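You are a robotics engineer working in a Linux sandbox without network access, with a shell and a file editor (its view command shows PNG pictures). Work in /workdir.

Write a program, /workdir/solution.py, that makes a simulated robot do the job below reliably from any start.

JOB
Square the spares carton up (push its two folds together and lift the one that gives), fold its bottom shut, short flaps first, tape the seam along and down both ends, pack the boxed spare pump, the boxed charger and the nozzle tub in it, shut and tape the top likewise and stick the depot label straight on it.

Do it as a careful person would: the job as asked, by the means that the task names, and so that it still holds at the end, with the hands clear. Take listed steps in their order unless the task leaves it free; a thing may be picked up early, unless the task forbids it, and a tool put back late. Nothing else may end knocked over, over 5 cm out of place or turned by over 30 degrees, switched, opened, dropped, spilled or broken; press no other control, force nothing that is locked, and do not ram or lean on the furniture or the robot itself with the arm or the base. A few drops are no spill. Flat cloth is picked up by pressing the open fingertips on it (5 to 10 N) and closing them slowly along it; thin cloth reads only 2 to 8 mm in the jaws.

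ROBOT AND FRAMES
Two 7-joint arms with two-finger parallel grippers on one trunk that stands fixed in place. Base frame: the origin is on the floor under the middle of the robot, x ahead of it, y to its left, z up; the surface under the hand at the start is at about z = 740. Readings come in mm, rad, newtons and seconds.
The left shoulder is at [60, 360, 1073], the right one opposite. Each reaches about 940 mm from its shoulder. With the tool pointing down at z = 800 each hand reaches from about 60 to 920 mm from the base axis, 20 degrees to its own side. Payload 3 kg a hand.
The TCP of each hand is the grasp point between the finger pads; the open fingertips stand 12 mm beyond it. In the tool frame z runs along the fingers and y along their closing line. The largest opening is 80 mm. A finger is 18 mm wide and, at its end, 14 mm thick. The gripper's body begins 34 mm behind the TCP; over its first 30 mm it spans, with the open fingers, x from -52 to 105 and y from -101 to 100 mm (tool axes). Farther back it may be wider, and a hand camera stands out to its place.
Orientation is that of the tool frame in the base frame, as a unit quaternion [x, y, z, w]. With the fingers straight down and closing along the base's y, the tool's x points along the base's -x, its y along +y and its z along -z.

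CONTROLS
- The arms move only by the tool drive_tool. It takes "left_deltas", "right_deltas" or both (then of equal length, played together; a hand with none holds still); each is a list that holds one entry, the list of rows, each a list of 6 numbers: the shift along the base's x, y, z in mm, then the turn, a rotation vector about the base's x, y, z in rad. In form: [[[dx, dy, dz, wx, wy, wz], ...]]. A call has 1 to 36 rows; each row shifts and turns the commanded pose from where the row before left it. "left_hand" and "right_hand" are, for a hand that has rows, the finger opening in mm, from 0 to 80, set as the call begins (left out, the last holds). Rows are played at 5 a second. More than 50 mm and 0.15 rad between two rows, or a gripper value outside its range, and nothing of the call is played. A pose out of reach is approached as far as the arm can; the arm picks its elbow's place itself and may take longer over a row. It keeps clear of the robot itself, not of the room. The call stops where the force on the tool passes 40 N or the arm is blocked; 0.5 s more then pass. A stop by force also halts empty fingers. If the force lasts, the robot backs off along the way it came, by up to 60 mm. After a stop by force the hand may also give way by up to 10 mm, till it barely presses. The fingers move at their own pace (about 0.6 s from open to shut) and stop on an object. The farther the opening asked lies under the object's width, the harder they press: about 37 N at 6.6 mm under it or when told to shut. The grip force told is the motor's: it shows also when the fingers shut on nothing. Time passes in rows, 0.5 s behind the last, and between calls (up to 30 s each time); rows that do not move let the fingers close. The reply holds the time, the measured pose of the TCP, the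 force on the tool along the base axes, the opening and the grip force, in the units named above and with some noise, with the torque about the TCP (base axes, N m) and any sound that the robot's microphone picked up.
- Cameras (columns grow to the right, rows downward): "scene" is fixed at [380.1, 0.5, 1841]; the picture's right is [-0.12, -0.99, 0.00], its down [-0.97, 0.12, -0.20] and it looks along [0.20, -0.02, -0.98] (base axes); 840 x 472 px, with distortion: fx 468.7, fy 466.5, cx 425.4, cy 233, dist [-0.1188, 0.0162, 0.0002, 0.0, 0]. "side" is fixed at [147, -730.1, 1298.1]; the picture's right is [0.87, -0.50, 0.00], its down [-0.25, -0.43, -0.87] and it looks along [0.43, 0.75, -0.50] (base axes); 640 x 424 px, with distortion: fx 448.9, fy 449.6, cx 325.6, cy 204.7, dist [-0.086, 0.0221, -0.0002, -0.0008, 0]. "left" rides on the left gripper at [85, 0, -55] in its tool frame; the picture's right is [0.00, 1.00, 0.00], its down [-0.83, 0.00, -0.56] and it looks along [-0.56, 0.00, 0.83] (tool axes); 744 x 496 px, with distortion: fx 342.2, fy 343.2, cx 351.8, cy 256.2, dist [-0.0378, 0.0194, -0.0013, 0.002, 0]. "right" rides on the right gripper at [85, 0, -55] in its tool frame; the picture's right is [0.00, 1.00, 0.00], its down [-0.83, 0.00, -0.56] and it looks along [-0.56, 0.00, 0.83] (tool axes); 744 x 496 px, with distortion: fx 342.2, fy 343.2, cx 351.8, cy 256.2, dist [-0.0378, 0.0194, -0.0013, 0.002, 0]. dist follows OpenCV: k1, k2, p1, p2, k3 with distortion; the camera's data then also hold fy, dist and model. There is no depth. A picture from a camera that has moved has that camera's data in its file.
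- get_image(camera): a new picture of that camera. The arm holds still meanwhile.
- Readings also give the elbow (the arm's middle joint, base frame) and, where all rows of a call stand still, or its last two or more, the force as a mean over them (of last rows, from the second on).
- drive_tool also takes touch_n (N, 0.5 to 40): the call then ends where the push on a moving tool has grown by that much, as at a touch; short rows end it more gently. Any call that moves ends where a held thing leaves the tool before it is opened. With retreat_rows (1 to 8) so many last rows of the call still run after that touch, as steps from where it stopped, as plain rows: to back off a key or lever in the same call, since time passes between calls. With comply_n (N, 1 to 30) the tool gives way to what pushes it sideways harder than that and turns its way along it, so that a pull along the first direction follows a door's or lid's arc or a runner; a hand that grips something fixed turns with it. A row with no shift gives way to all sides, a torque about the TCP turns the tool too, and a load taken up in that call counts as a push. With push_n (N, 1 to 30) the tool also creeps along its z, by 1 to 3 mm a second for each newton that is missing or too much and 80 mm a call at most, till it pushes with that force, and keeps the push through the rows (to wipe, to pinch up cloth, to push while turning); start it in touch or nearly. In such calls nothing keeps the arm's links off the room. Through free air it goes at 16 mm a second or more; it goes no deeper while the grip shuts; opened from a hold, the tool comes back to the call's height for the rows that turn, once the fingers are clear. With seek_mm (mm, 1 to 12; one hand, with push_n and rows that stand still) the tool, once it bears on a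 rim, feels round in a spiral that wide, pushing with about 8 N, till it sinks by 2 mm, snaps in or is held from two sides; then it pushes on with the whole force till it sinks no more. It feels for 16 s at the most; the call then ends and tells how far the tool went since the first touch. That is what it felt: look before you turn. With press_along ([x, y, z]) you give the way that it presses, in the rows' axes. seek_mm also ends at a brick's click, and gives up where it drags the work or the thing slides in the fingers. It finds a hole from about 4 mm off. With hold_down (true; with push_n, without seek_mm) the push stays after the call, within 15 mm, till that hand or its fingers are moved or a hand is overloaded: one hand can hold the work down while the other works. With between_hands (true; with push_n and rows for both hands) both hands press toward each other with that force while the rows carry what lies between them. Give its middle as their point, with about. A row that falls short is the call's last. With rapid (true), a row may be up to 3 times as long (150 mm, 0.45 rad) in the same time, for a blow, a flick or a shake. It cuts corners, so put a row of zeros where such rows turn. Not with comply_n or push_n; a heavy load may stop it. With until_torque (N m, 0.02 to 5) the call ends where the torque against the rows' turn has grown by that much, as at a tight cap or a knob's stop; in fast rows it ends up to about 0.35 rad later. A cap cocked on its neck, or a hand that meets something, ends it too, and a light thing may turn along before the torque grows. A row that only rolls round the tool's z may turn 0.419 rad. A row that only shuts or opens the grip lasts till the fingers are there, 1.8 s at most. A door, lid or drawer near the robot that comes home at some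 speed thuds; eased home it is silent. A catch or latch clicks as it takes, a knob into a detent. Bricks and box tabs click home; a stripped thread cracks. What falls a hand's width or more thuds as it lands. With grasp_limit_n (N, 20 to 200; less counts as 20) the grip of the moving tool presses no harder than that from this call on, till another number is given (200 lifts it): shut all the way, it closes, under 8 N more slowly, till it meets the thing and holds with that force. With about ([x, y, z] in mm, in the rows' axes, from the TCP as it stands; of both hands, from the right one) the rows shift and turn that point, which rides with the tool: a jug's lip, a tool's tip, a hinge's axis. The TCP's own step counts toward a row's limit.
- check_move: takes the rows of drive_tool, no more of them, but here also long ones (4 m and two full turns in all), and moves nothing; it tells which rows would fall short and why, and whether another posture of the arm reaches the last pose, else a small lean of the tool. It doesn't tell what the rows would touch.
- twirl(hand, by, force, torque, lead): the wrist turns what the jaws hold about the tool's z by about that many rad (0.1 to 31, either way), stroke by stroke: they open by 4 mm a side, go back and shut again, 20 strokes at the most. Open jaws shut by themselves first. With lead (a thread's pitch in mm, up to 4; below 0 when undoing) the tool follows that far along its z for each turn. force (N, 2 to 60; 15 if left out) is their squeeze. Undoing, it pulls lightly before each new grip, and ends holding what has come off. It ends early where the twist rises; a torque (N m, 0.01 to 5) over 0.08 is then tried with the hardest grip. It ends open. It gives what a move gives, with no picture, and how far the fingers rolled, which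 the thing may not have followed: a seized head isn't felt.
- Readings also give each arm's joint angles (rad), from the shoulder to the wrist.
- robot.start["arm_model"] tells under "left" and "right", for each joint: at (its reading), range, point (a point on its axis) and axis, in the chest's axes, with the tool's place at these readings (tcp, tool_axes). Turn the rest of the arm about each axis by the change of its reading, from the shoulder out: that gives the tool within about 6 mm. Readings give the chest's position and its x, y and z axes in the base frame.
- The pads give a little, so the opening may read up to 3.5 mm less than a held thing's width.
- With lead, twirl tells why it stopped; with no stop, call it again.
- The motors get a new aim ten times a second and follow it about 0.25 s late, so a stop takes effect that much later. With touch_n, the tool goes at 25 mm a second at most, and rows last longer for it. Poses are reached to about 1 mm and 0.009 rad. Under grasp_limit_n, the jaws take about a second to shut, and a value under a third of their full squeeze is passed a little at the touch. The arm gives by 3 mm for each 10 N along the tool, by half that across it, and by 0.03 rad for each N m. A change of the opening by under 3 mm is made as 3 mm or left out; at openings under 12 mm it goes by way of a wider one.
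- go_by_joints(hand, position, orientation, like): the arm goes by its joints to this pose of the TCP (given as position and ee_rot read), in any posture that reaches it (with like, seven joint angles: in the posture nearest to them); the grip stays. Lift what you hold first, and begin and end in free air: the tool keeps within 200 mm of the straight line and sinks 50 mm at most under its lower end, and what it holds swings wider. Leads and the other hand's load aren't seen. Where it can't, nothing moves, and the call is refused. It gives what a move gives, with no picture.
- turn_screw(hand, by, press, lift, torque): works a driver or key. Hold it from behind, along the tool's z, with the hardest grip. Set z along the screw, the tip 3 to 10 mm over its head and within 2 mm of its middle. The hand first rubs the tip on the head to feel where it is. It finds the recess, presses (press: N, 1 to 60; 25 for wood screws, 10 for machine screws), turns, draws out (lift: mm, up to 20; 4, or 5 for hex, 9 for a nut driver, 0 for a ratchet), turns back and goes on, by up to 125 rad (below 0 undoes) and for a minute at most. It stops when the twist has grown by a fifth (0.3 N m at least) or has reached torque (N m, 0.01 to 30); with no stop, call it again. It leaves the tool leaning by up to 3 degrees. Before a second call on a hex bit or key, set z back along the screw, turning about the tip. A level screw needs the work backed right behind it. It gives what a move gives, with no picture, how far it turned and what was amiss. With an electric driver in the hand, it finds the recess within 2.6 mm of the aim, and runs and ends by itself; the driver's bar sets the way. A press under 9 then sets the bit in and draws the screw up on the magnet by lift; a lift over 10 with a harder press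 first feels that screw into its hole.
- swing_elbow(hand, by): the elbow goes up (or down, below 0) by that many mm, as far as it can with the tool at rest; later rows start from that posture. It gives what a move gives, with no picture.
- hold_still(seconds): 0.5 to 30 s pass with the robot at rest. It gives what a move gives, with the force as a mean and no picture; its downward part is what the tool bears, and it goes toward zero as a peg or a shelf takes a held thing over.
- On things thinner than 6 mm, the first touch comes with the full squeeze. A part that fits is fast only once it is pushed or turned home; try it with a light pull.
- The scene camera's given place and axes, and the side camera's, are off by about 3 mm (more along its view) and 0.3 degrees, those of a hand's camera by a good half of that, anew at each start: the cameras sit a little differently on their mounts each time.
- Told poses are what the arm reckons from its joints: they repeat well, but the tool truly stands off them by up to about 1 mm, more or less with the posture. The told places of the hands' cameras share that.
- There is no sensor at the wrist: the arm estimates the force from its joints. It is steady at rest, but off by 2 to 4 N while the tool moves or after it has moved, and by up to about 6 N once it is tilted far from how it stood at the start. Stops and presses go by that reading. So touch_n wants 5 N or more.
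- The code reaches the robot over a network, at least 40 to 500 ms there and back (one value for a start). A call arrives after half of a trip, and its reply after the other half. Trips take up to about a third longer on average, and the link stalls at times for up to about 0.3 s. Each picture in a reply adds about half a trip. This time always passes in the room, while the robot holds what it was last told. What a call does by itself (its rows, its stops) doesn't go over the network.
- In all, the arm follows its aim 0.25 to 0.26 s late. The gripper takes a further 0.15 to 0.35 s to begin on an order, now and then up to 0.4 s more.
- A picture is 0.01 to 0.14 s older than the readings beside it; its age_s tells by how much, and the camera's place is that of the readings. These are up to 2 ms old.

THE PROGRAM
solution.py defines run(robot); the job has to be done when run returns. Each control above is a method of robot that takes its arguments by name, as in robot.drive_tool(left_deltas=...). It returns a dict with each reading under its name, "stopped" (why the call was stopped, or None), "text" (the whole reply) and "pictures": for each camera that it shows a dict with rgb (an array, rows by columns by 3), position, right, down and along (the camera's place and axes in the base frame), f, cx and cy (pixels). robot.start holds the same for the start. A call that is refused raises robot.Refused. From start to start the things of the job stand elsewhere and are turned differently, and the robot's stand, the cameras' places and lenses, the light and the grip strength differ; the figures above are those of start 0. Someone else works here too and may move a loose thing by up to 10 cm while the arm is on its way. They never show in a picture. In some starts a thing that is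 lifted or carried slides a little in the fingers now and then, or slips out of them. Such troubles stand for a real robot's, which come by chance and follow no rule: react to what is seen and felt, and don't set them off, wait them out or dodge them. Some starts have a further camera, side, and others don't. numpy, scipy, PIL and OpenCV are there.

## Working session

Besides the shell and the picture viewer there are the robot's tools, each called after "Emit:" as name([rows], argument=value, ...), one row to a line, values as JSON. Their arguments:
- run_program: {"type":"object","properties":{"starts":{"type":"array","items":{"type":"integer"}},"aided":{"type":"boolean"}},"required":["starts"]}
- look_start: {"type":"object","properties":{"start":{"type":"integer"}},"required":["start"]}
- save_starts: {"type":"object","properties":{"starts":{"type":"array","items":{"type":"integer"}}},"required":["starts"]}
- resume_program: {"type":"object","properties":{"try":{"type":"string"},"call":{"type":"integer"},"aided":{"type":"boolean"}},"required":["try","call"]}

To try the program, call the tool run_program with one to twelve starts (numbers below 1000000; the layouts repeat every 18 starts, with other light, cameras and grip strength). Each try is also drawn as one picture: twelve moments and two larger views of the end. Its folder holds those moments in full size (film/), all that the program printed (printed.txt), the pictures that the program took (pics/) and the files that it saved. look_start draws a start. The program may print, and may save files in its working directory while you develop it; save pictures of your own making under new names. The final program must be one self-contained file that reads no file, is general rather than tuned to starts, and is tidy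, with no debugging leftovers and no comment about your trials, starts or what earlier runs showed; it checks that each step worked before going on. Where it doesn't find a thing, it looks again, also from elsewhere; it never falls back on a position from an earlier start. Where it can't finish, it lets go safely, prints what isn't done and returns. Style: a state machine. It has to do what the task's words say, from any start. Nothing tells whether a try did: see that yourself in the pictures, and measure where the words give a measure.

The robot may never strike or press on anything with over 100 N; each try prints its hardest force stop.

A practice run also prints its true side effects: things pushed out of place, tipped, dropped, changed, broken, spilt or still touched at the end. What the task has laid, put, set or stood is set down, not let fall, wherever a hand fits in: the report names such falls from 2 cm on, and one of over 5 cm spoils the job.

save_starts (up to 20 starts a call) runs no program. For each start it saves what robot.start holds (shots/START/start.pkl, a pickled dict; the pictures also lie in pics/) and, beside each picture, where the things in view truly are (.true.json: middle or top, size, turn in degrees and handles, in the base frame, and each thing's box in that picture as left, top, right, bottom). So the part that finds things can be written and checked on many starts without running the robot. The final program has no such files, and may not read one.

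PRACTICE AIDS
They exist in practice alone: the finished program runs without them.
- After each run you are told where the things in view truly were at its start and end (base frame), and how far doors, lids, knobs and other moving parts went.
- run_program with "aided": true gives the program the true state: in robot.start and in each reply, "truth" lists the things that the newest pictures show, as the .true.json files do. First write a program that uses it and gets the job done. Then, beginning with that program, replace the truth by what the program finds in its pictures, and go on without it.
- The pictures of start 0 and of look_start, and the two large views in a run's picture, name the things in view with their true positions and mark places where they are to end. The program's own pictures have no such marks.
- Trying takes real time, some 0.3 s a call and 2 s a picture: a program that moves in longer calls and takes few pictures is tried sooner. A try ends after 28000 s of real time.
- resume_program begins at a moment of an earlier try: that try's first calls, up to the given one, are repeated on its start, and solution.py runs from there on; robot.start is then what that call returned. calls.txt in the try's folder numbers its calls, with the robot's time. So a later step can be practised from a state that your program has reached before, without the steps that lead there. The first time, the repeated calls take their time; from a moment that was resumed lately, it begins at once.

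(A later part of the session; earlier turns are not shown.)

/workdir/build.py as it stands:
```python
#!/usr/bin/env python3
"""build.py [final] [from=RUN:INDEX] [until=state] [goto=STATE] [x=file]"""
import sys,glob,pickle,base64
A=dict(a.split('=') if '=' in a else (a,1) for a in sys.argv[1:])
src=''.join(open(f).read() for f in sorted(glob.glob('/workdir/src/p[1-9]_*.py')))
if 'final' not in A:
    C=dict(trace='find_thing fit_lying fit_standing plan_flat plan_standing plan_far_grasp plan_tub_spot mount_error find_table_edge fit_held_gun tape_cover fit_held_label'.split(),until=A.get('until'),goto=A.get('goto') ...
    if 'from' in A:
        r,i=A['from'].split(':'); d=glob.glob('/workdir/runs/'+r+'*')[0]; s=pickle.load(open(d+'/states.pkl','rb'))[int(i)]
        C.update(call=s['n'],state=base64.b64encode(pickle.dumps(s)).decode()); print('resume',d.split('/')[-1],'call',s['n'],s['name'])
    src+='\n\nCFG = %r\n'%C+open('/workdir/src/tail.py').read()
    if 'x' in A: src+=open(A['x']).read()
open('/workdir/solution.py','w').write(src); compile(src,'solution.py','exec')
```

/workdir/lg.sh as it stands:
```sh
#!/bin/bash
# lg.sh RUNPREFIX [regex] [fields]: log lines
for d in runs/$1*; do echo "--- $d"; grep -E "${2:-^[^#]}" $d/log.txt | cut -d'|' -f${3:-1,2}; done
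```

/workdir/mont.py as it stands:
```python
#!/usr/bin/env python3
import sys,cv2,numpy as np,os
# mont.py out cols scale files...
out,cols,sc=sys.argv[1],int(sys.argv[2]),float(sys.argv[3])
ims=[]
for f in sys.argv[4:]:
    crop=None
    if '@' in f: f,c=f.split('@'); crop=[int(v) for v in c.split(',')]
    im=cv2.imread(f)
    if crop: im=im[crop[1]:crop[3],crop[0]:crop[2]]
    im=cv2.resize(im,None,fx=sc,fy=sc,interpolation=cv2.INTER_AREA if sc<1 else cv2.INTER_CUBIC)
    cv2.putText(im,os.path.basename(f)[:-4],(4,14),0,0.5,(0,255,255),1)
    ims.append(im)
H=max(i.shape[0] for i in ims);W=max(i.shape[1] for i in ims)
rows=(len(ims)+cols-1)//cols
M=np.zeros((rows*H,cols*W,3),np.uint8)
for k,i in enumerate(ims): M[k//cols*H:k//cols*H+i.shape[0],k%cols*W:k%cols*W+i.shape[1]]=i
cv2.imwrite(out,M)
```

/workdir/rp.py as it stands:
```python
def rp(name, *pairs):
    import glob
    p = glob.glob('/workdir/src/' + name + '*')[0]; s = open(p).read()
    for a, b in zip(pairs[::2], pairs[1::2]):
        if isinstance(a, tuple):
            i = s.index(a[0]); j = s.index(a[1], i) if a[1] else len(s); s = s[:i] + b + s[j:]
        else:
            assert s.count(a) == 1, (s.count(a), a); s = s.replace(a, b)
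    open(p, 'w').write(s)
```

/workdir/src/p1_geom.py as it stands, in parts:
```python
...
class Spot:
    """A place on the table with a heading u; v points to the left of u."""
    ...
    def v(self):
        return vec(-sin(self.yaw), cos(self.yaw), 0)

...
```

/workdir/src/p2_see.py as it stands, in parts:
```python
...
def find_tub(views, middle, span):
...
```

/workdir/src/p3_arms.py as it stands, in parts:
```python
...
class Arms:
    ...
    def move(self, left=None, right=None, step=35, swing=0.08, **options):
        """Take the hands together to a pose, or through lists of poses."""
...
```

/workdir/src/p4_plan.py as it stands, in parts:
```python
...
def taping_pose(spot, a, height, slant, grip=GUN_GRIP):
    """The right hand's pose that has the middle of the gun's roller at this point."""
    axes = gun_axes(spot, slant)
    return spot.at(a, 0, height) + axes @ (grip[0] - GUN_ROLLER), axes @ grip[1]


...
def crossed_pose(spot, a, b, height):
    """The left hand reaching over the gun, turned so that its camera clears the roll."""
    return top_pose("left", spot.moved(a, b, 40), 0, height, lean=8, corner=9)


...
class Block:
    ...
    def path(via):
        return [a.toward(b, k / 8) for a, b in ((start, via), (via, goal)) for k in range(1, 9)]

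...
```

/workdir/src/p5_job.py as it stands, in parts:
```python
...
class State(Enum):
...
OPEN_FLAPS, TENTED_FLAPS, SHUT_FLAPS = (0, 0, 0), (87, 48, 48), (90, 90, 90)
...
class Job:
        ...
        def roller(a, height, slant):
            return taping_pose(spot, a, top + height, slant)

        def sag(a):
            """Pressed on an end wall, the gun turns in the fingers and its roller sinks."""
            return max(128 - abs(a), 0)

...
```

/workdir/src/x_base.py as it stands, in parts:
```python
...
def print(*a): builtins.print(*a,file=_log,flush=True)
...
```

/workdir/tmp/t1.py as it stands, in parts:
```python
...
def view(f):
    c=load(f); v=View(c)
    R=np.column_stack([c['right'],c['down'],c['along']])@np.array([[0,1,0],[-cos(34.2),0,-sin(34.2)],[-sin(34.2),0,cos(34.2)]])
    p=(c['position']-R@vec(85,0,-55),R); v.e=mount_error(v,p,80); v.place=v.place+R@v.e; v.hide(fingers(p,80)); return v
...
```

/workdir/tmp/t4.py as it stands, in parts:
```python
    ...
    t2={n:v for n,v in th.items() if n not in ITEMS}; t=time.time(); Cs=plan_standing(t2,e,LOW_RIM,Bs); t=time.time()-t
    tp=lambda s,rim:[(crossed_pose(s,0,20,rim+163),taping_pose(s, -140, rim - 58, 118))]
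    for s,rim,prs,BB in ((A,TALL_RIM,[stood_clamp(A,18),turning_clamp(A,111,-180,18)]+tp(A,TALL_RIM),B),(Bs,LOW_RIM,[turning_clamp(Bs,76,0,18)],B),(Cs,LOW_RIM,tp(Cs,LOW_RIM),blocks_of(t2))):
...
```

View /workdir/tmp/a.png

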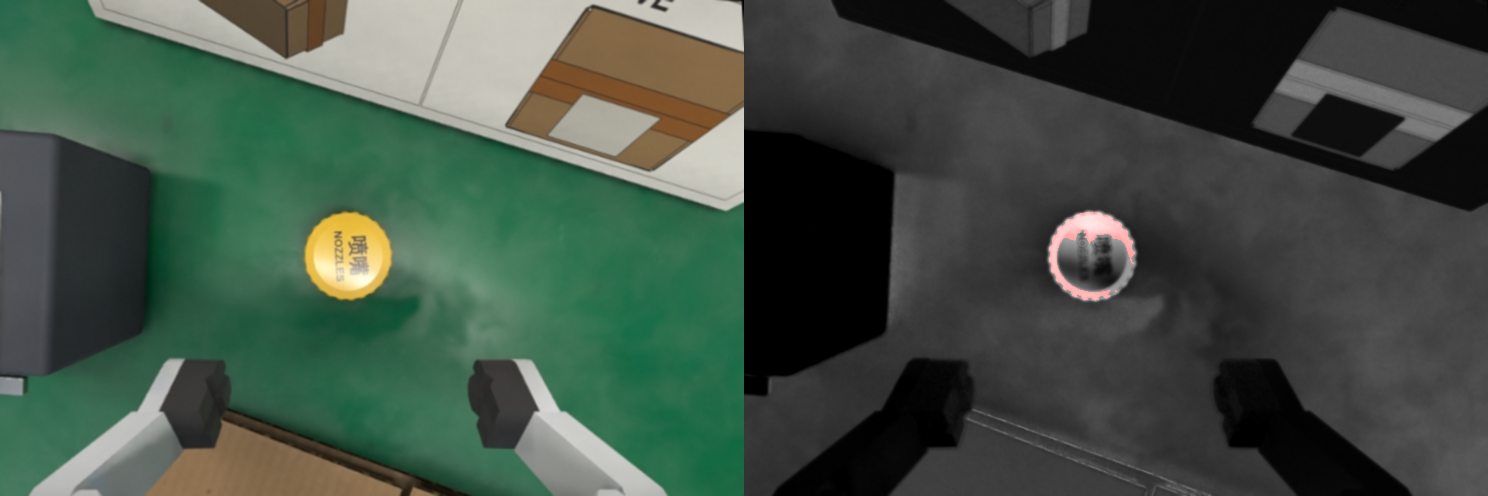

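```bash
cd /workdir && python3 - <<'E'
from rp import rp
rp('p2','''        self.yellow = (yellowness > 0.8) & (redness > -0.05) & (redness < 0.3)
''','''        self.yellow = without_glare((yellowness > np.where(green > 5.3, 0.55, 0.8))
                                    & (redness > -0.05) & (redness < np.minimum(0.3, yellowness / 3)))
''','''class View:
''','''def without_glare(mask):
    """The mask with each patch filled out to its convex hull."""
    mask = mask.astype(np.uint8)
    for outline in cv2.findContours(mask, cv2.RETR_EXTERNAL, cv2.CHAIN_APPROX_SIMPLE)[0]:
        hull = cv2.convexHull(outline)
        if cv2.contourArea(outline) > 0.15 * cv2.contourArea(hull):
            cv2.fillConvexPoly(mask, hull, 1)
    return mask > 0


class View:
''')
rp('p4','0, height, lean=8, corner=9)','0, height, lean=-8, corner=-9)')
rp('p5',('        arms.move(right=roller(-131, -tail - 2, 118), step=3)','        return State.RETURN_GUN'),'''        arms.heard = ""
        for slant in range(136, 149, 4):
            arms.move(right=roller(wall - 2, sag(wall) - tail - 2, slant), swing=0.05)
            if "snap" in arms.heard:
                break
        arms.move(right=roller(-195, -tail, 125), step=10)
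        self.flaps = SHUT_FLAPS
        arms.move(left=crossing[::-1] + [crossed_pose(spot, -520, 0, top + 250)], step=25)
        arms.move(right=[roller(-195, 40, 130), roller(-100, 80, 165)], step=25, swing=0.06)
''')
E
cat > tmp/tub2.py <<'E'
import sys; sys.path.insert(0,'/workdir'); sys.path.insert(0,'/workdir/tmp')
from t1 import *
for d,p in (('runs/061_start39',(833,-87)),):
  for f in sorted(glob.glob(d+'/pics/*.png')):
    if '/000_' in f or 'scene' in f or 'side' in f: continue
    try: v=view(f)
    except Exception as e: continue
    s=find_tub([v],Spot(*p),110); print(f[-13:],s and (round(s.x,1),round(s.y,1)),int(v.yellow.sum()),end=' | ')
E
python3 tmp/tub2.py; python3 tmp/t1.py | cut -c1-200; python3 tmp/t4.py
```

```text
/004_left.png None 114 | 005_right.png None 258 | /009_left.png (833.1, -89.8) 1292 | 010_right.png None 1144 | /013_left.png (836.2, -92.1) 830 | 014_right.png None 119 | /022_left.png (834.7, -91.2) 2699 | 023_right.png None 1951 | 031_right.png (835.5, -85.9) 5872 | /036_left.png None 102 | 037_right.png None 628 | /041_left.png (832.3, -89.1) 1292 | 042_right.png None 294 | 048_right.png (835.9, -85.8) 5859 | /053_left.png None 94 | 054_right.png None 550 | /057_left.png (833.4, -91.1) 1303 | 058_right.png None 436 | 064_right.png (835.9, -85.8) 5937 | /069_left.png None 109 | 070_right.png None 587 | /074_left.png (833.0, -89.8) 1285 | 075_right.png None 301 | 081_right.png (835.7, -85.5) 5899 | /086_left.png None 101 | 087_right.png None 575 | /090_left.png (832.6, -89.7) 1292 | 091_right.png None 425 | 0.0 0 edge 368.0 | C  -0.9  -0.8  -0.2 1.9 | G   0.0  -3.6   0.6 /   0.4  -2.7   0.2 | T   0.6  -2.2 /   0.4  -2.6 0.5s
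0.0 1 edge 368.0 | C  -0.9   1.3   0.2 0.6 | G   1.0   2.8   1.3 /   1.3   1.0   0.7 | T NONE /  -0.2   1.2 0.3s
0.0 2 edge 418.0 | C  -1.3   0.1  -0.1 0.6 | G   0.4  -1.4   0.4 /   1.3  -2.0   0.4 | T  -0.4  -2.1 /  -0.2  -1.4 0.4s
0.0 3 edge 418.0 | C  -1.1   1.2   0.5 1.7 | G   1.8   0.3   0.0 /   1.7   0.4   1.3 | T NONE /   0.0  -0.6 0.4s
0.1 4 edge 368.0 | C  -1.4   0.0   0.7 0.6 | G   1.0  -1.2   0.6 /   1.1  -2.6   0.1 | T  -1.4  -0.1 /   0.5  -0.7 0.4s
0.0 5 edge 418.0 | C  -1.4  -0.4   0.1 2.1 | G   0.1  -0.4   0.0 /   0.1  -0.7   0.6 | T  -1.3  -3.8 /  -0.1  -1.8 0.4s
0.0 6 edge 366.0 | C  -0.4  -0.0   0.2 1.6 | G  -0.2  -0.9   0.6 /   0.3  -1.7   0.5 | T  -0.8  -1.6 /  -1.5  -0.8 0.5s
0.1 7 edge 418.0 | C  -0.2   1.2  -0.2 0.2 | G   1.0   0.2   0.1 /   0.8  -1.5   0.2 | T   0.6  -0.6 /  -0.1  -1.0 0.4s
0.0 8 edge 418.0 | C  -0.9   1.8   0.3 1.7 | G   0.4   0.5  -0.1 /   2.0  -1.0  -0.1 | T   0.7  -3.0 /  -0.3   0.3 0.4s
0.0 9 edge 370.0 | C   0.7  -1.7  -0.1 2.3 | G   2.5  -3.7   0.3 /   2.6  -2.8   0.4 | T   1.5  -2.2 /   0.6  -2.2 0.4s
0.0 10 edge 418.0 | C  -1.1   1.2   0.2 2.7 | G   0.4   0.5   0.6 /   1.1   0.3   0.6 | T  -0.7  -1.5 /  -0.6   0.1 0.4s
0.0 11 edge 418.0 | C  -1.4  -0.2  -0.3 2.2 | G   1.0  -0.8   0.9 /   1.9  -1.0   0.2 | T  -0.8  -1.7 /   1.3  -0.4 0.4s
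0.0 12 edge 418.0 | C   0.1   0.4  -0.1 1.5 | G   1.8  -1.2   0.4 /   1.1  -1.3   0.4 | T   0.3  -0.8 /   0.6  -0.3 0.4s
0.1 13 edge 420.0 | C  -0.3   1.0  -0.2 0.5 | G   0.8   0.8   0.1 /   0.6   0.4   0.3 | T   2.3  -0.5 /   1.1   0.1 0.4s
0.1 14 edge 368.0 | C  -1.8  -0.3  -0.1 1.7 | G  -0.3  -0.1   1.4 /  -0.4  -1.4   0.5 | T  -0.7   0.4 /  -0.6  -0.9 0.4s
0.1 15 edge 470.0 | C  -0.5  -0.2   0.6 1.4 | G   0.2   0.2   2.4 /   2.1  -0.8   0.8 | T   0.9   0.4 /   0.4  -0.9 0.4s
0.0 16 edge 418.0 | C  -0.5   1.2  -0.3 1.5 | G   0.1  -2.3  -0.1 /   0.9  -0.9   0.4 | T   1.9  -0.1 /  -0.2  -0.4 0.4s
0.1 17 edge 418.0 | C  -2.3   1.2   0.1 1.3 | G   1.9   2.2   0.5 /   1.6  -0.4   0.2 | T   0.1   0.6 /   0.1   0.1 0.4s
[-0.11828704  0.04884259  0.3599537 ] [1.2881266  1.266181   1.59256788]
 0 | 523 -125 -68: 32 43 20 19 48 99 w17 | 538 -170 -90: 25 15 w-3 | 508 -140 -68: 75 99 w7 |49 l 20 |74 l 66 |29 r 0
 1 | 508 -170 -68: 33 52 20 56 28 99 w20 | 538 -200 -80: 17 18 w4 | 508 -230 -68: 10 99 w14 |78 l -61 |31 l 54 |9 r -40 far r 15 -> (-25.0, 0.0)
 2 | 558 -140 -68: 31 42 42 47 15 99 w18 | 528 -170 -90: 17 35 w-3 | 558 -155 -68: 30 99 w8 |46 l 52 |61 l -70 |19 r 160
 3 | 543 -155 -80: 46 39 2 73 11 99 w12 | 528 -170 -90: 19 62 w-3 | 558 -170 -68: 20 99 w9 |98 l 38 |15 l 39 |-11 r 160 far r 27 -> (-50.0, 0.0)
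 4 | 523 -170 -68: 33 49 21 56 18 99 w20 | 538 -260 -90: 33 21 w2 | 538 -185 -68: 23 99 w11 |26 l -57 |79 l 22 |25 l -180
 5 | 543 -140 -80: 28 75 21 78 21 99 w11 | 543 -215 -80: 28 32 w5 | 528 -215 -80: 3 99 w5 |27 l -11 |125 l -2 |22 r 140
 6 | 493 -215 -68: 28 57 0 58 5 99 w24 | 538 -230 -68: 16 21 w14 | 538 -185 -68: 23 99 w11 |52 l -11 |60 l -20 |29 r 0
 7 | 543 -140 -68: 29 44 24 57 25 99 w18 | 543 -230 -80: 17 19 w6 | 558 -170 -68: 20 99 w9 |69 l 69 |43 l -30 |13 r 140 far r 15 -> (-25.0, 0.0)
 8 | 543 -155 -68: 30 45 7 58 15 99 w19 | 543 -215 -80: 16 34 w5 | 558 -170 -68: 20 99 w9 |74 l -46 |16 l -61 |19 r 140
 9 | 508 -185 -68: 37 53 18 57 18 99 w21 | 538 -170 -90: 21 46 w-3 | 538 -185 -68: 23 99 w11 |35 l -84 |14 l -152 |-2 r 140 far r 21 -> (-25.0, 0.0)
10 | 558 -155 -68: 11 43 58 44 5 99 w19 | 543 -170 -80: 19 17 w2 | 558 -170 -68: 20 99 w9 |16 l -80 |64 l 9 |-1 r 140 far r 22 -> (-50.0, 0.0)
11 | 543 -95 -80: 50 72 9 82 50 99 w7 | 543 -215 -90: 15 28 w0 | 558 -185 -68: 10 99 w11 |31 l 12 |141 l -66 |13 r 140 far r 14 -> (-25.0, 0.0)
12 | 558 -140 -68: 33 44 8 53 15 99 w18 | 543 -200 -80: 18 29 w4 | 558 -170 -68: 20 99 w9 |48 l -53 |13 l -82 |-2 r 140 far r 21 -> (-25.0, 0.0)
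13 | 573 -125 -80: 49 52 20 60 10 99 w9 | 528 -170 -90: 20 42 w-3 | 558 -170 -68: 20 99 w9 |62 l -88 |16 l -139 |8 r 180 far r 31 -> (0.0, -75.0)
14 | 508 -185 -90: 3 70 10 80 10 99 w8 | 553 -170 -80: 19 26 w2 | 538 -185 -68: 23 99 w11 |75 l 6 |25 l -82 |9 r -20 far r 21 -> (-25.0, 0.0)
15 | 623 -80 -80: 36 34 14 59 1 99 w6 | 578 -200 -90: 16 28 w-1 | 608 -125 -68: 13 99 w6 |72 l -20 |-7 l -113 |-59 l -180 far r 3 -> (-75.0, -175.0)
16 | 543 -140 -80: 45 36 62 50 21 99 w11 | 528 -170 -90: 34 19 w-3 | 558 -155 -68: 30 99 w8 |24 l -1 |80 l 55 |22 r 120
17 | 543 -155 -68: 32 45 12 57 15 99 w19 | 558 -170 -68: 16 17 w9 | 558 -170 -68: 20 99 w9 |56 l -56 |50 l 66 |-72 r 180 far r 4 -> (-100.0, -75.0)
1.4407055377960205
```

```bash
cd /workdir && python3 - <<'E'
from rp import rp
rp('p4','def crossed_pose(spot, a, b, height):','def crossed_pose(spot, a, b, height, lean=8):','0, height, lean=-8, corner=-9)','0, height, lean, corner=9 * np.sign(lean))',
'''            pairs.append((crossed_pose(spot, 0, 20, rim + 163), taping_pose(spot, -140, rim - 58, 118)))
''','''            pairs += [(crossed_pose(spot, 0, *place), taping_pose(spot, -140, rim - 58, 118))
                      for place in ((20, rim + 163), (0, rim - 8, -8))]
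''')
rp('p5','''        crossing = [crossed_pose(spot, a, b, top + height) for a, b, height in (
            (-400, 45, 250), (-150, 60, 240), (0, 20, 160), (0, 0, 20))]
''','''        crossing = [crossed_pose(spot, a, b, top + height, lean) for a, b, height, lean in (
            (-400, 45, 250, 8), (-150, 60, 240, 8), (0, 20, 160, 8), (0, 0, 20, -8))]
''','crossed_pose(spot, 0, 0, top - 11)','crossed_pose(spot, 0, 0, top - 11, -8)')
E
sed -i 's/tp=lambda s,rim:\[(crossed_pose(s,0,20,rim+163)/tp=lambda s,rim:[(crossed_pose(s,0,0,rim-8,-8)/' tmp/t4.py; python3 tmp/t4.py; ./build.py from=061_start38:7
```

```text
 0 | 523 -125 -68: 32 43 20 19 99 99 w17 | 538 -170 -90: 25 15 w-3 | 508 -140 -68: 99 99 w7 |49 l 20 |74 l 66 |29 r 0
 1 | 538 -200 -68: 36 48 14 46 34 99 w23 | 538 -200 -80: 17 18 w4 | 508 -230 -68: 34 99 w14 |78 l -61 |31 l 54 |9 r -40 far r 15 -> (-25.0, 0.0)
 2 | 543 -170 -80: 62 36 34 46 52 99 w13 | 528 -170 -90: 17 35 w-3 | 558 -155 -68: 58 99 w8 |46 l 52 |61 l -70 |19 r 160
 3 | 543 -170 -80: 50 32 14 72 52 99 w13 | 528 -170 -90: 19 62 w-3 | 558 -170 -68: 47 99 w9 |98 l 38 |15 l 39 |-11 r 160 far r 27 -> (-50.0, 0.0)
 4 | 538 -185 -68: 41 48 17 49 45 99 w21 | 538 -260 -90: 33 21 w2 | 538 -185 -68: 50 99 w11 |26 l -57 |79 l 22 |25 l -180
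 5 | 558 -170 -68: 28 42 45 60 43 99 w20 | 543 -215 -80: 28 32 w5 | 543 -230 -80: 11 99 w6 |27 l -11 |125 l -2 |22 r 140
 6 | 508 -245 -68: 30 56 23 50 18 99 w26 | 538 -230 -68: 16 21 w14 | 538 -230 -68: 15 99 w14 |52 l -11 |60 l -20 |29 r 0
 7 | 558 -200 -68: 37 35 11 36 21 99 w23 | 543 -230 -80: 17 19 w6 | 558 -185 -68: 36 99 w11 |69 l 69 |43 l -30 |13 r 140 far r 15 -> (-25.0, 0.0)
 8 | 558 -185 -68: 33 39 17 50 32 99 w21 | 543 -215 -80: 16 34 w5 | 558 -185 -68: 36 99 w11 |74 l -46 |16 l -61 |19 r 140
 9 | 538 -200 -68: 55 48 17 49 34 99 w23 | 538 -170 -90: 21 46 w-3 | 538 -185 -68: 50 99 w11 |35 l -84 |14 l -152 |-2 r 140 far r 21 -> (-25.0, 0.0)
10 | 543 -200 -80: 17 36 55 38 30 99 w15 | 543 -170 -80: 19 17 w2 | 558 -170 -68: 47 99 w9 |16 l -80 |64 l 9 |-1 r 140 far r 22 -> (-50.0, 0.0)
11 | 558 -215 -68: 31 31 7 18 10 99 w24 | 543 -215 -90: 15 28 w0 | 558 -185 -68: 36 99 w11 |31 l 12 |141 l -66 |13 r 140 far r 14 -> (-25.0, 0.0)
12 | 558 -170 -68: 28 42 26 53 43 99 w20 | 543 -200 -80: 18 29 w4 | 558 -185 -68: 36 99 w11 |48 l -53 |13 l -82 |-2 r 140 far r 21 -> (-25.0, 0.0)
13 | 528 -215 -90: 89 27 14 63 28 99 w10 | 528 -170 -90: 20 42 w-3 | 558 -170 -68: 47 99 w9 |62 l -88 |16 l -139 |8 r 180 far r 31 -> (0.0, -75.0)
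14 | 523 -230 -90: 16 42 18 62 19 99 w11 | 553 -170 -80: 19 26 w2 | 538 -185 -68: 50 99 w11 |75 l 6 |25 l -82 |9 r -20 far r 21 -> (-25.0, 0.0)
15 | 578 -185 -80: 43 30 5 49 17 99 w14 | 578 -200 -90: 16 28 w-1 | 608 -155 -68: 22 99 w8 |72 l -20 |-7 l -113 |-59 l -180 far r 3 -> (-75.0, -175.0)
16 | 543 -155 -80: 55 30 73 36 63 99 w12 | 528 -170 -90: 34 19 w-3 | 558 -155 -68: 58 99 w8 |24 l -1 |80 l 55 |22 r 120
17 | 558 -185 -68: 34 39 16 48 32 99 w21 | 558 -170 -68: 16 17 w9 | 558 -170 -68: 47 99 w9 |56 l -56 |50 l 66 |-72 r 180 far r 4 -> (-100.0, -75.0)
1.9661030769348145
resume 061_start38 call 78 tape
```

Emit:
resume_program(try="061_start38", call=78, aided=true)

```text
start 38: the program ran to its end; ended at 215 s after 4 calls; force stops 0; side effects: sc carton back bottom is still touched; sc carton front bottom is still touched; picture: runs/066_start38/film.png
truly, at the start (base frame, mm): spares carton middle [610.0, -65.0, 742.0], turned -90.0 degrees; boxed spare pump middle [562.0, 158.0, 763.0], turned -128.0 degrees; spares carton inside top [565.0, -65.0, 828.0], turned -90.0 degrees; boxed charger middle [599.0, 303.0, 759.0], turned -70.0 degrees; nozzle tub middle [787.0, -53.0, 759.0], turned 14.0 degrees; depot label middle [740.0, 185.0, 815.0], turned -90.0 degrees; label feeder middle [766.0, 185.0, 777.0], turned -90.0 degrees; spares carton back bottom flap middle [516.0, -235.0, 752.0], turned to 0.0 degrees (shut 90.0, open 0.0); spares carton back wall middle [610.0, -235.0, 752.0], turned to 178.0 degrees (shut 90.0, open 0.0); spares carton right bottom flap middle [520.0, -270.0, 745.0], turned to -0.0 degrees (shut 90.0, open 0.0); spares carton right wall middle [610.0, -270.0, 745.0], turned to 2.0 degrees (shut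 90.0, open 0.0); spares carton back top flap middle [704.0, -235.0, 752.0], turned to 0.0 degrees (shut 90.0, open 0.0); spares carton front bottom flap middle [516.0, -65.0, 742.0], turned to 0.0 degrees (shut 90.0, open 0.0); spares carton right top flap middle [700.0, -270.0, 745.0], turned to -0.0 degrees (shut 90.0, open 0.0); spares carton left bottom flap middle [520.0, -30.0, 749.0], turned to 0.0 degrees (shut 90.0, open 0.0); spares carton left wall middle [610.0, -30.0, 749.0], turned to 2.0 degrees (shut 90.0, open 0.0)
truly, at the end (base frame, mm): spares carton middle [462.0, -183.0, 876.0], turned -80.0 degrees; boxed spare pump middle [562.0, 158.0, 763.0], turned -128.0 degrees; spares carton inside top [548.0, -169.0, 921.0], turned -80.0 degrees; boxed charger middle [599.0, 303.0, 759.0], turned -70.0 degrees; nozzle tub middle [787.0, -53.0, 759.0], turned 14.0 degrees; depot label middle [740.0, 185.0, 815.0], turned -90.0 degrees; spares carton left bottom flap middle [535.0, -91.0, 923.0], turned to 89.7 degrees (shut 90.0, open 0.0); spares carton left wall middle [527.0, -49.0, 876.0], turned to 89.9 degrees (shut 90.0, open 0.0); spares carton back bottom flap middle [591.0, -161.0, 927.0], turned to 90.0 degrees (shut 90.0, open 0.0); spares carton front bottom flap middle [505.0, -176.0, 927.0], turned to 90.0 degrees (shut 90.0, open 0.0); spares carton back wall middle [634.0, -154.0, 876.0], turned to 90.1 degrees (shut 90.0, open 0.0); spares carton left top flap middle [527.0, -49.0, 787.0], turned to 0.0 degrees (shut 90.0, open 0.0); spares carton right bottom flap middle [561.0, -246.0, 923.0], turned to 89.7 degrees (shut 90.0, open 0.0); spares carton back top flap middle [632.0, -154.0, 783.0], turned to 1.9 degrees (shut 90.0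, open 0.0); spares carton front top flap middle [464.0, -183.0, 783.0], turned to 1.5 degrees (shut 90.0, open 0.0); spares carton right wall middle [569.0, -289.0, 876.0], turned to 89.9 degrees (shut 90.0, open 0.0)
truly, parts that move: spares carton back bottom flap turns from 90 (shut) to 0 (open) degrees: 0 at the start, 0 to 90 on the way, 90 at the end; spares carton back wall turns from 90 (shut) to 0 (open) degrees: 178 at the start, 90.1 to 178 on the way, 90.1 at the end; spares carton right bottom flap turns from 90 (shut) to 0 (open) degrees: -0 at the start, -0 to 89.7 on the way, 89.7 at the end; spares carton right wall turns from 90 (shut) to 0 (open) degrees: 2 at the start, 2 to 89.9 on the way, 89.9 at the end; spares carton back top flap turns from 90 (shut) to 0 (open) degrees: 0 at the start, 0 to 1.9 on the way, 1.9 at the end; spares carton front bottom flap turns from 90 (shut) to 0 (open) degrees: 0 at the start, 0 to 90 on the way, 90 at the end; spares carton right top flap turns from 90 (shut) to 0 (open) degrees: -0 at the start, -0 to -0 on the way, -0 at the end; spares carton left bottom flap turns from 90 (shut) to 0 (open) degrees: 0 at the start, 0 to 89.7 on the way, 89.7 at the end
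```

```bash
cd /workdir && ./lg.sh 066 '.' 1,2,3 | cut -c1-250; cat runs/066*/printed.txt | tail; sed -n 70,82p runs/061_start38/calls.txt | cut -c1-150
```

```text
--- runs/066_start38
== 0 tape call 78 grip 26.7
#79 207s tape:15 L(516,11,1112) f(1,1,1) w79.9 R(591,-434,1168) f(-1,1,-1) w0.0 | C(463,-183,876) y-80 t90 bbf=45 fbf=50 lbf=87 lw=89 rbf=87 | q [0.32, -0.02, 0.29, 2.02, 0.17, 1.01, -0.87] [-2.08, 0.92, 1.92, 2.42, -2.39, 0.33, -1.46] 
#80 209s tape:16 L(534,-83,1013) f(0,1,1) w79.9 R(591,-434,1168) f(-2,0,0) w0.0 | C(463,-183,876) y-80 t90 bbf=45 fbf=50 lbf=87 lw=89 rbf=87 | q [0.42, 0.3, 0.33, 1.89, 0.03, 0.82, -0.69] [-2.08, 0.92, 1.92, 2.42, -2.39, 0.33, -1.46] 
#81 211s tape:17 L(534,-83,943) f(1,-1,15) w78.8 R(590,-434,1168) f(-2,1,0) w0.0 | C(462,-183,876) y-80 t90 bbf=89 fbf=90 lbf=89 lw=89 rbf=89 | q [0.43, 0.4, 0.32, 1.95, 0.0, 0.66, -0.68] [-2.08, 0.92, 1.92, 2.42, -2.39, 0.33, -1.46] 
#82 215s tape:18 L(534,-83,943) f(2,-1,14) w78.8 R(592,-443,1022) f(-2,0,0) w0.0 | C(462,-183,876) y-80 t90 bbf=90 fbf=90 lbf=89 lw=89 rbf=89 | q [0.43, 0.4, 0.32, 1.94, 0.0, 0.66, -0.68] [-1.9, 1.37, 1.5, 2.44, -2.67, 0.36, -1.29] 
!TROUBLE tape the right hand fell short by 14 mm
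!END the right hand fell short by 14 mm
70 183.5 s drive_tool
71 183.8 s get_image
72 185.5 s drive_tool
73 187.3 s drive_tool
74 188.6 s drive_tool
75 189.9 s hold_still
76 191.6 s drive_tool
77 199.6 s drive_tool
78 203.9 s drive_tool
79 207.4 s go_by_joints
80 209.1 s drive_tool
81 211.3 s drive_tool
82 215.2 s drive_tool
```

View /workdir/runs/066_start38/film.png

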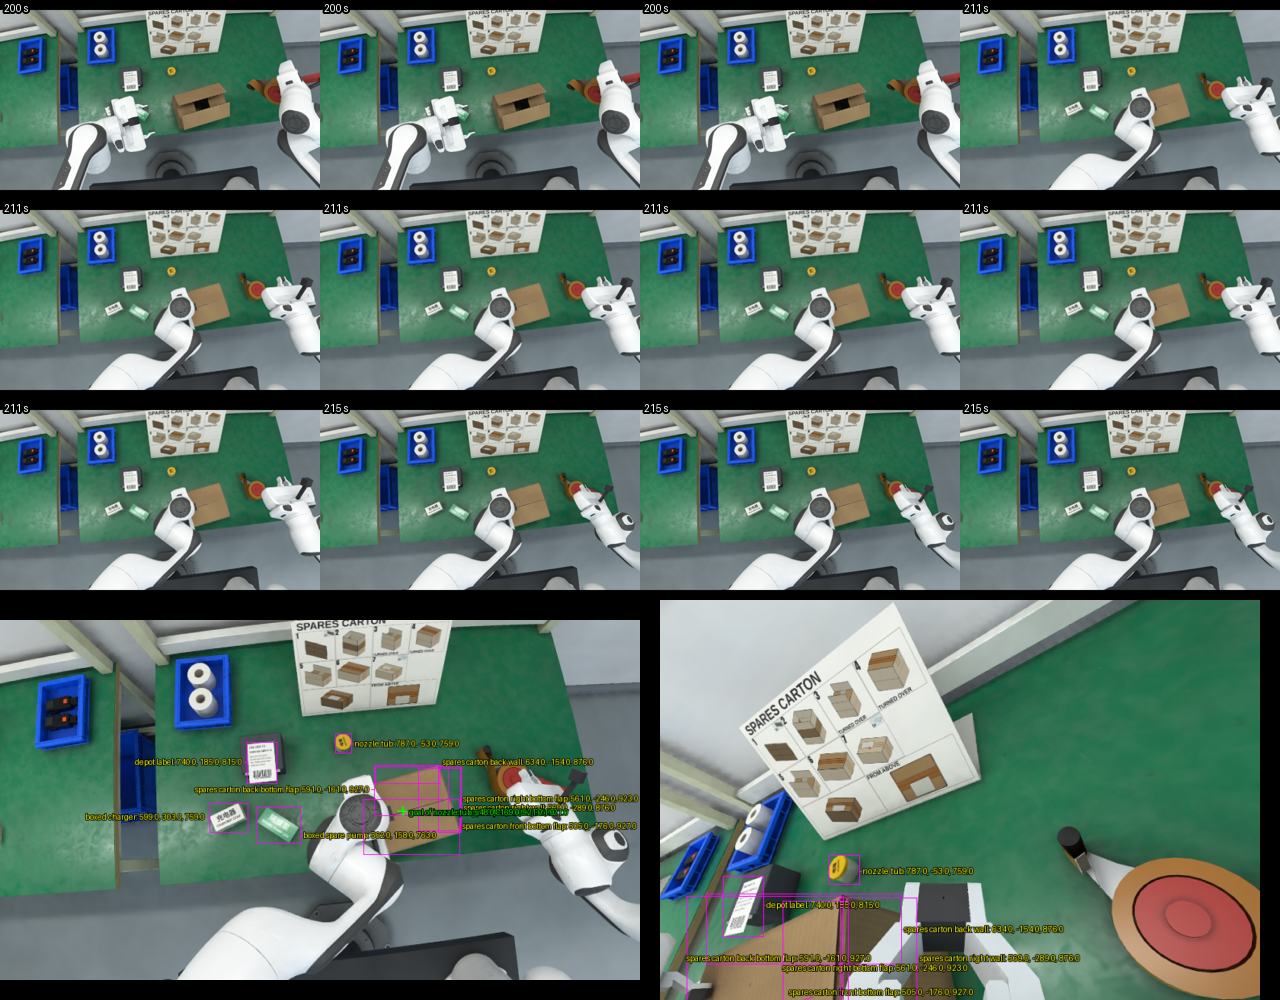

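```bash
cd /workdir && ./lg.sh 061_start38 'take_gun|tape:1[0-9]' 1,3,4 | cut -c1-250 | head -16; cat runs/066*/calls.txt | tail -12;  ./lg.sh 061_start36 'take_gun|!' 1,4 | cut -c1-250 | tail -8
```

```text
--- runs/061_start38
== 6 take_gun call 68 grip 0.1
#72 186s take_gun:9 L(500,86,1122) f(2,-1,2) w79.9 R(600,-530,816) f(0,0,0) w50.0 | q [0.2, -0.26, 0.09, 2.49, 1.63, 1.04, 0.97] [-1.29, 0.74, 0.84, 2.22, -1.1, 0.35, 0.21] | pump(562,158,763) y-128 t0 charger(599,303,759) y-70 t0 tub(787,-53,759) y1
#73 187s take_gun:10 L(500,87,1122) f(2,-1,2) w79.9 R(600,-530,767) f(-2,1,1) w50.0 | q [0.2, -0.26, 0.09, 2.49, 1.63, 1.04, 0.97] [-1.17, 0.82, 0.7, 2.15, -1.22, 0.28, 0.3] | pump(562,158,763) y-128 t0 charger(599,303,759) y-70 t0 tub(787,-53,759) y
#74 189s take_gun:11 L(500,86,1121) f(2,-1,2) w79.9 R(600,-530,766) f(-1,0,0) w21.8 g(-1,1,0) | q [0.2, -0.26, 0.09, 2.49, 1.63, 1.04, 0.97] [-1.17, 0.82, 0.7, 2.15, -1.22, 0.28, 0.3] | pump(562,158,763) y-128 t0 charger(599,303,759) y-70 t0 tub(787,
#75 190s take_gun:11 L(500,86,1121) f(3,-1,2) w79.9 R(600,-530,766) f(-4,-1,0) w21.8 g(-1,2,0) | q [0.2, -0.26, 0.09, 2.49, 1.63, 1.04, 0.97] [-1.17, 0.82, 0.7, 2.15, -1.21, 0.29, 0.3] | pump(562,158,763) y-128 t0 charger(599,303,759) y-70 t0 tub(787
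#76 192s take_gun:13 L(500,86,1122) f(3,-1,2) w79.9 R(600,-531,786) f(-1,1,-4) w21.8 g(-1,2,0) | q [0.2, -0.26, 0.09, 2.49, 1.63, 1.04, 0.97] [-1.22, 0.79, 0.76, 2.18, -1.17, 0.31, 0.26] | pump(562,158,763) y-128 t0 charger(599,303,759) y-70 t0 tub(7
#77 200s take_gun:14 L(500,86,1121) f(2,-1,1) w79.9 R(578,-487,1180) f(2,1,-7) w21.8 g(-2,2,0) | q [0.2, -0.26, 0.09, 2.49, 1.63, 1.04, 0.97] [-2.14, 0.65, 2.24, 2.36, -1.51, 1.16, -1.16] | pump(562,158,763) y-128 t0 charger(599,303,759) y-70 t0 tub(
#78 204s take_gun:14 L(500,87,1122) f(2,0,0) w79.9 R(597,-427,1158) f(-5,1,-4) w21.8 g(-2,2,0) | q [0.2, -0.26, 0.09, 2.49, 1.63, 1.04, 0.97] [-1.98, 0.94, 1.8, 2.34, -2.42, 0.13, -1.54] | pump(562,158,763) y-128 t0 charger(599,303,759) y-70 t0 tub(7
#79 207s tape:15 L(517,11,1113) f(0,0,0) w79.9 R(597,-428,1157) f(-2,1,-5) w21.8 g(-1,2,0) | q [0.32, -0.02, 0.29, 2.02, 0.16, 1.01, -0.86] [-1.98, 0.94, 1.79, 2.34, -2.42, 0.13, -1.54] | pump(562,158,763) y-128 t0 charger(599,303,759) y-70 t0 tub(78
#80 209s tape:16 L(533,-83,1013) f(1,0,0) w79.9 R(597,-428,1158) f(-1,1,-6) w21.8 g(-1,1,0) | q [0.42, 0.3, 0.34, 1.89, 0.03, 0.82, -0.68] [-1.98, 0.94, 1.79, 2.34, -2.42, 0.13, -1.54] | pump(562,158,763) y-128 t0 charger(599,303,759) y-70 t0 tub(787
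#81 211s tape:17 L(534,-83,943) f(0,3,17) w78.8 R(597,-428,1158) f(-2,0,-5) w21.8 g(-1,1,0) | q [0.43, 0.4, 0.32, 1.94, -0.01, 0.66, -0.67] [-1.98, 0.94, 1.79, 2.34, -2.42, 0.13, -1.54] | pump(562,158,763) y-128 t0 charger(599,303,759) y-70 t0 tub(78
#82 215s tape:18 L(534,-83,943) f(0,3,16) w78.8 R(598,-436,1011) f(-4,1,-4) w21.8 g(-1,2,0) | q [0.43, 0.4, 0.32, 1.94, -0.01, 0.67, -0.67] [-1.85, 1.51, 1.42, 2.35, -2.63, 0.19, -1.54] | pump(562,158,763) y-128 t0 charger(599,303,759) y-70 t0 tub(78
71 183.8 s get_image
72 185.5 s drive_tool
73 187.3 s drive_tool
74 188.6 s drive_tool
75 189.9 s hold_still
76 191.6 s drive_tool
77 199.6 s drive_tool
78 203.5 s drive_tool
79 206.9 s go_by_joints
80 208.7 s drive_tool
81 210.8 s drive_tool
82 214.7 s drive_tool
#73 167s take_gun:10 L(427,118,1122) f(1,0,0) w80.0 R(561,-470,766) f(-1,1,3) w49.9 | pump(510,163,763) y-160 t0 charger(476,336,759) y66 t0 tub(757,-254,759) y-135 t0 label(693,227,815) y-57 t0 gun(604,-450,769) y3 t0
#74 169s take_gun:11 L(427,118,1122) f(1,0,0) w80.0 R(561,-470,766) f(0,1,2) w22.1 g(-1,2,0) | pump(510,163,763) y-160 t0 charger(476,336,759) y66 t0 tub(757,-254,759) y-135 t0 label(693,227,815) y-57 t0 gun(603,-450,769) y3 t0
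#75 170s take_gun:11 L(427,118,1122) f(1,0,0) w80.0 R(561,-470,766) f(0,1,2) w22.1 g(-1,2,0) | pump(510,163,763) y-160 t0 charger(476,336,759) y66 t0 tub(757,-254,759) y-135 t0 label(693,227,815) y-57 t0 gun(603,-450,769) y3 t0
#76 171s take_gun:13 L(427,118,1122) f(0,0,0) w80.0 R(561,-470,786) f(-3,1,-4) w22.1 g(-1,3,1) | pump(510,163,763) y-160 t0 charger(476,336,759) y66 t0 tub(757,-254,759) y-135 t0 label(693,227,815) y-57 t0 gun(603,-449,789) y3 t0
#77 173s take_gun:14 L(427,118,1122) f(2,0,1) w80.0 R(561,-471,862) f(-2,2,0) w0.0 | pump(510,163,763) y-160 t0 charger(476,336,759) y66 t0 tub(757,-254,759) y-135 t0 label(693,227,815) y-57 t0 gun(600,-461,769) y10 t0
!STOP stopped in row 5 (right hand): the held thing left the tool; the commanded pose is now the measured one
!TROUBLE take_gun stopped in row 5 (right hand): the held thing left the tool; the commanded pose is now the measured one
!END stopped in row 5 (right hand): the held thing left the tool; the commanded pose is now the measured one
```

```bash
cd /workdir; ls runs/059_start32/pics | grep png | tr '\n' ' '; echo; ls runs/061_start37/pics | grep png | tr '\n' ' '; ./lg.sh 061_start37 '==' ; grep -n get_image runs/061_start37/calls.txt | cut -d' ' -f1 | cut -d: -f2 | tr '\n' ' '
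```

```text
300_right.png 303_right.png 311_left.png 312_right.png 368_left.png 369_right.png 372_left.png 382_left.png 383_right.png 385_left.png 386_right.png 388_left.png 389_right.png 391_left.png 392_right.png 396_left.png 397_right.png 401_left.png 402_right.png 404_left.png 405_right.png 413_left.png 414_right.png 
000_left.png 000_right.png 000_scene.png 000_side.png 003_left.png 005_right.png 009_left.png 010_right.png 013_left.png 014_right.png 022_left.png 023_right.png 031_right.png 036_left.png 038_right.png 043_right.png 053_right.png 059_left.png 060_right.png 069_left.png 070_right.png 084_left.png 085_right.png 102_left.png 103_right.png 123_left.png 124_right.png 128_right.png 192_left.png 193_right.png 209_left.png 210_right.png 214_left.png 233_left.png 238_left.png 239_right.png 243_left.png 262_left.png 266_left.png 268_right.png 272_right.png 286_right.png 290_left.png 291_right.png 301_left.png 302_right.png 319_left.png 320_right.png 323_right.png --- runs/061_start37
== 0 survey call 0 grip 0.0
== 1 arrange call 8 grip 0.1
== 2 fetch_tub call 18 grip 0.1
== 3 square_up call 43 grip 0.1
== 4 stand_up call 65 grip 0.0
== 5 fold call 80 grip 0.1
== 6 take_gun call 97 grip 0.1
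== 7 tape call 107 grip 39.1
== 8 return_gun call 146 grip 39.0
== 9 check_tape call 152 grip 0.0
== 10 turn_over call 157 grip 0.0
== 11 pack call 172 grip 0.0
== 12 pack call 199 grip 0.0
== 13 pack call 226 grip 0.0
== 14 place call 248 grip 0.0
== 15 fold call 258 grip 0.3
== 16 take_gun call 275 grip 0.1
== 17 tape call 285 grip 38.3
3 4 7 8 10 11 17 18 24 28 29 33 41 45 46 53 54 64 65 79 80 96 97 100 156 157 171 172 176 194 198 199 203 221 225 226 230 243 247 248 257 258 274 275 278 
```

```bash
cd /workdir && P=runs/061_start37/pics; Q=runs/059_start32/pics; python3 mont.py tmp/a.png 3 0.62 $P/192_left.png $P/193_right.png $P/233_left.png $P/262_left.png $P/286_right.png $Q/385_left.png $Q/389_right.png $Q/413_left.png $Q/414_right.png
```

```text
(no output)
```

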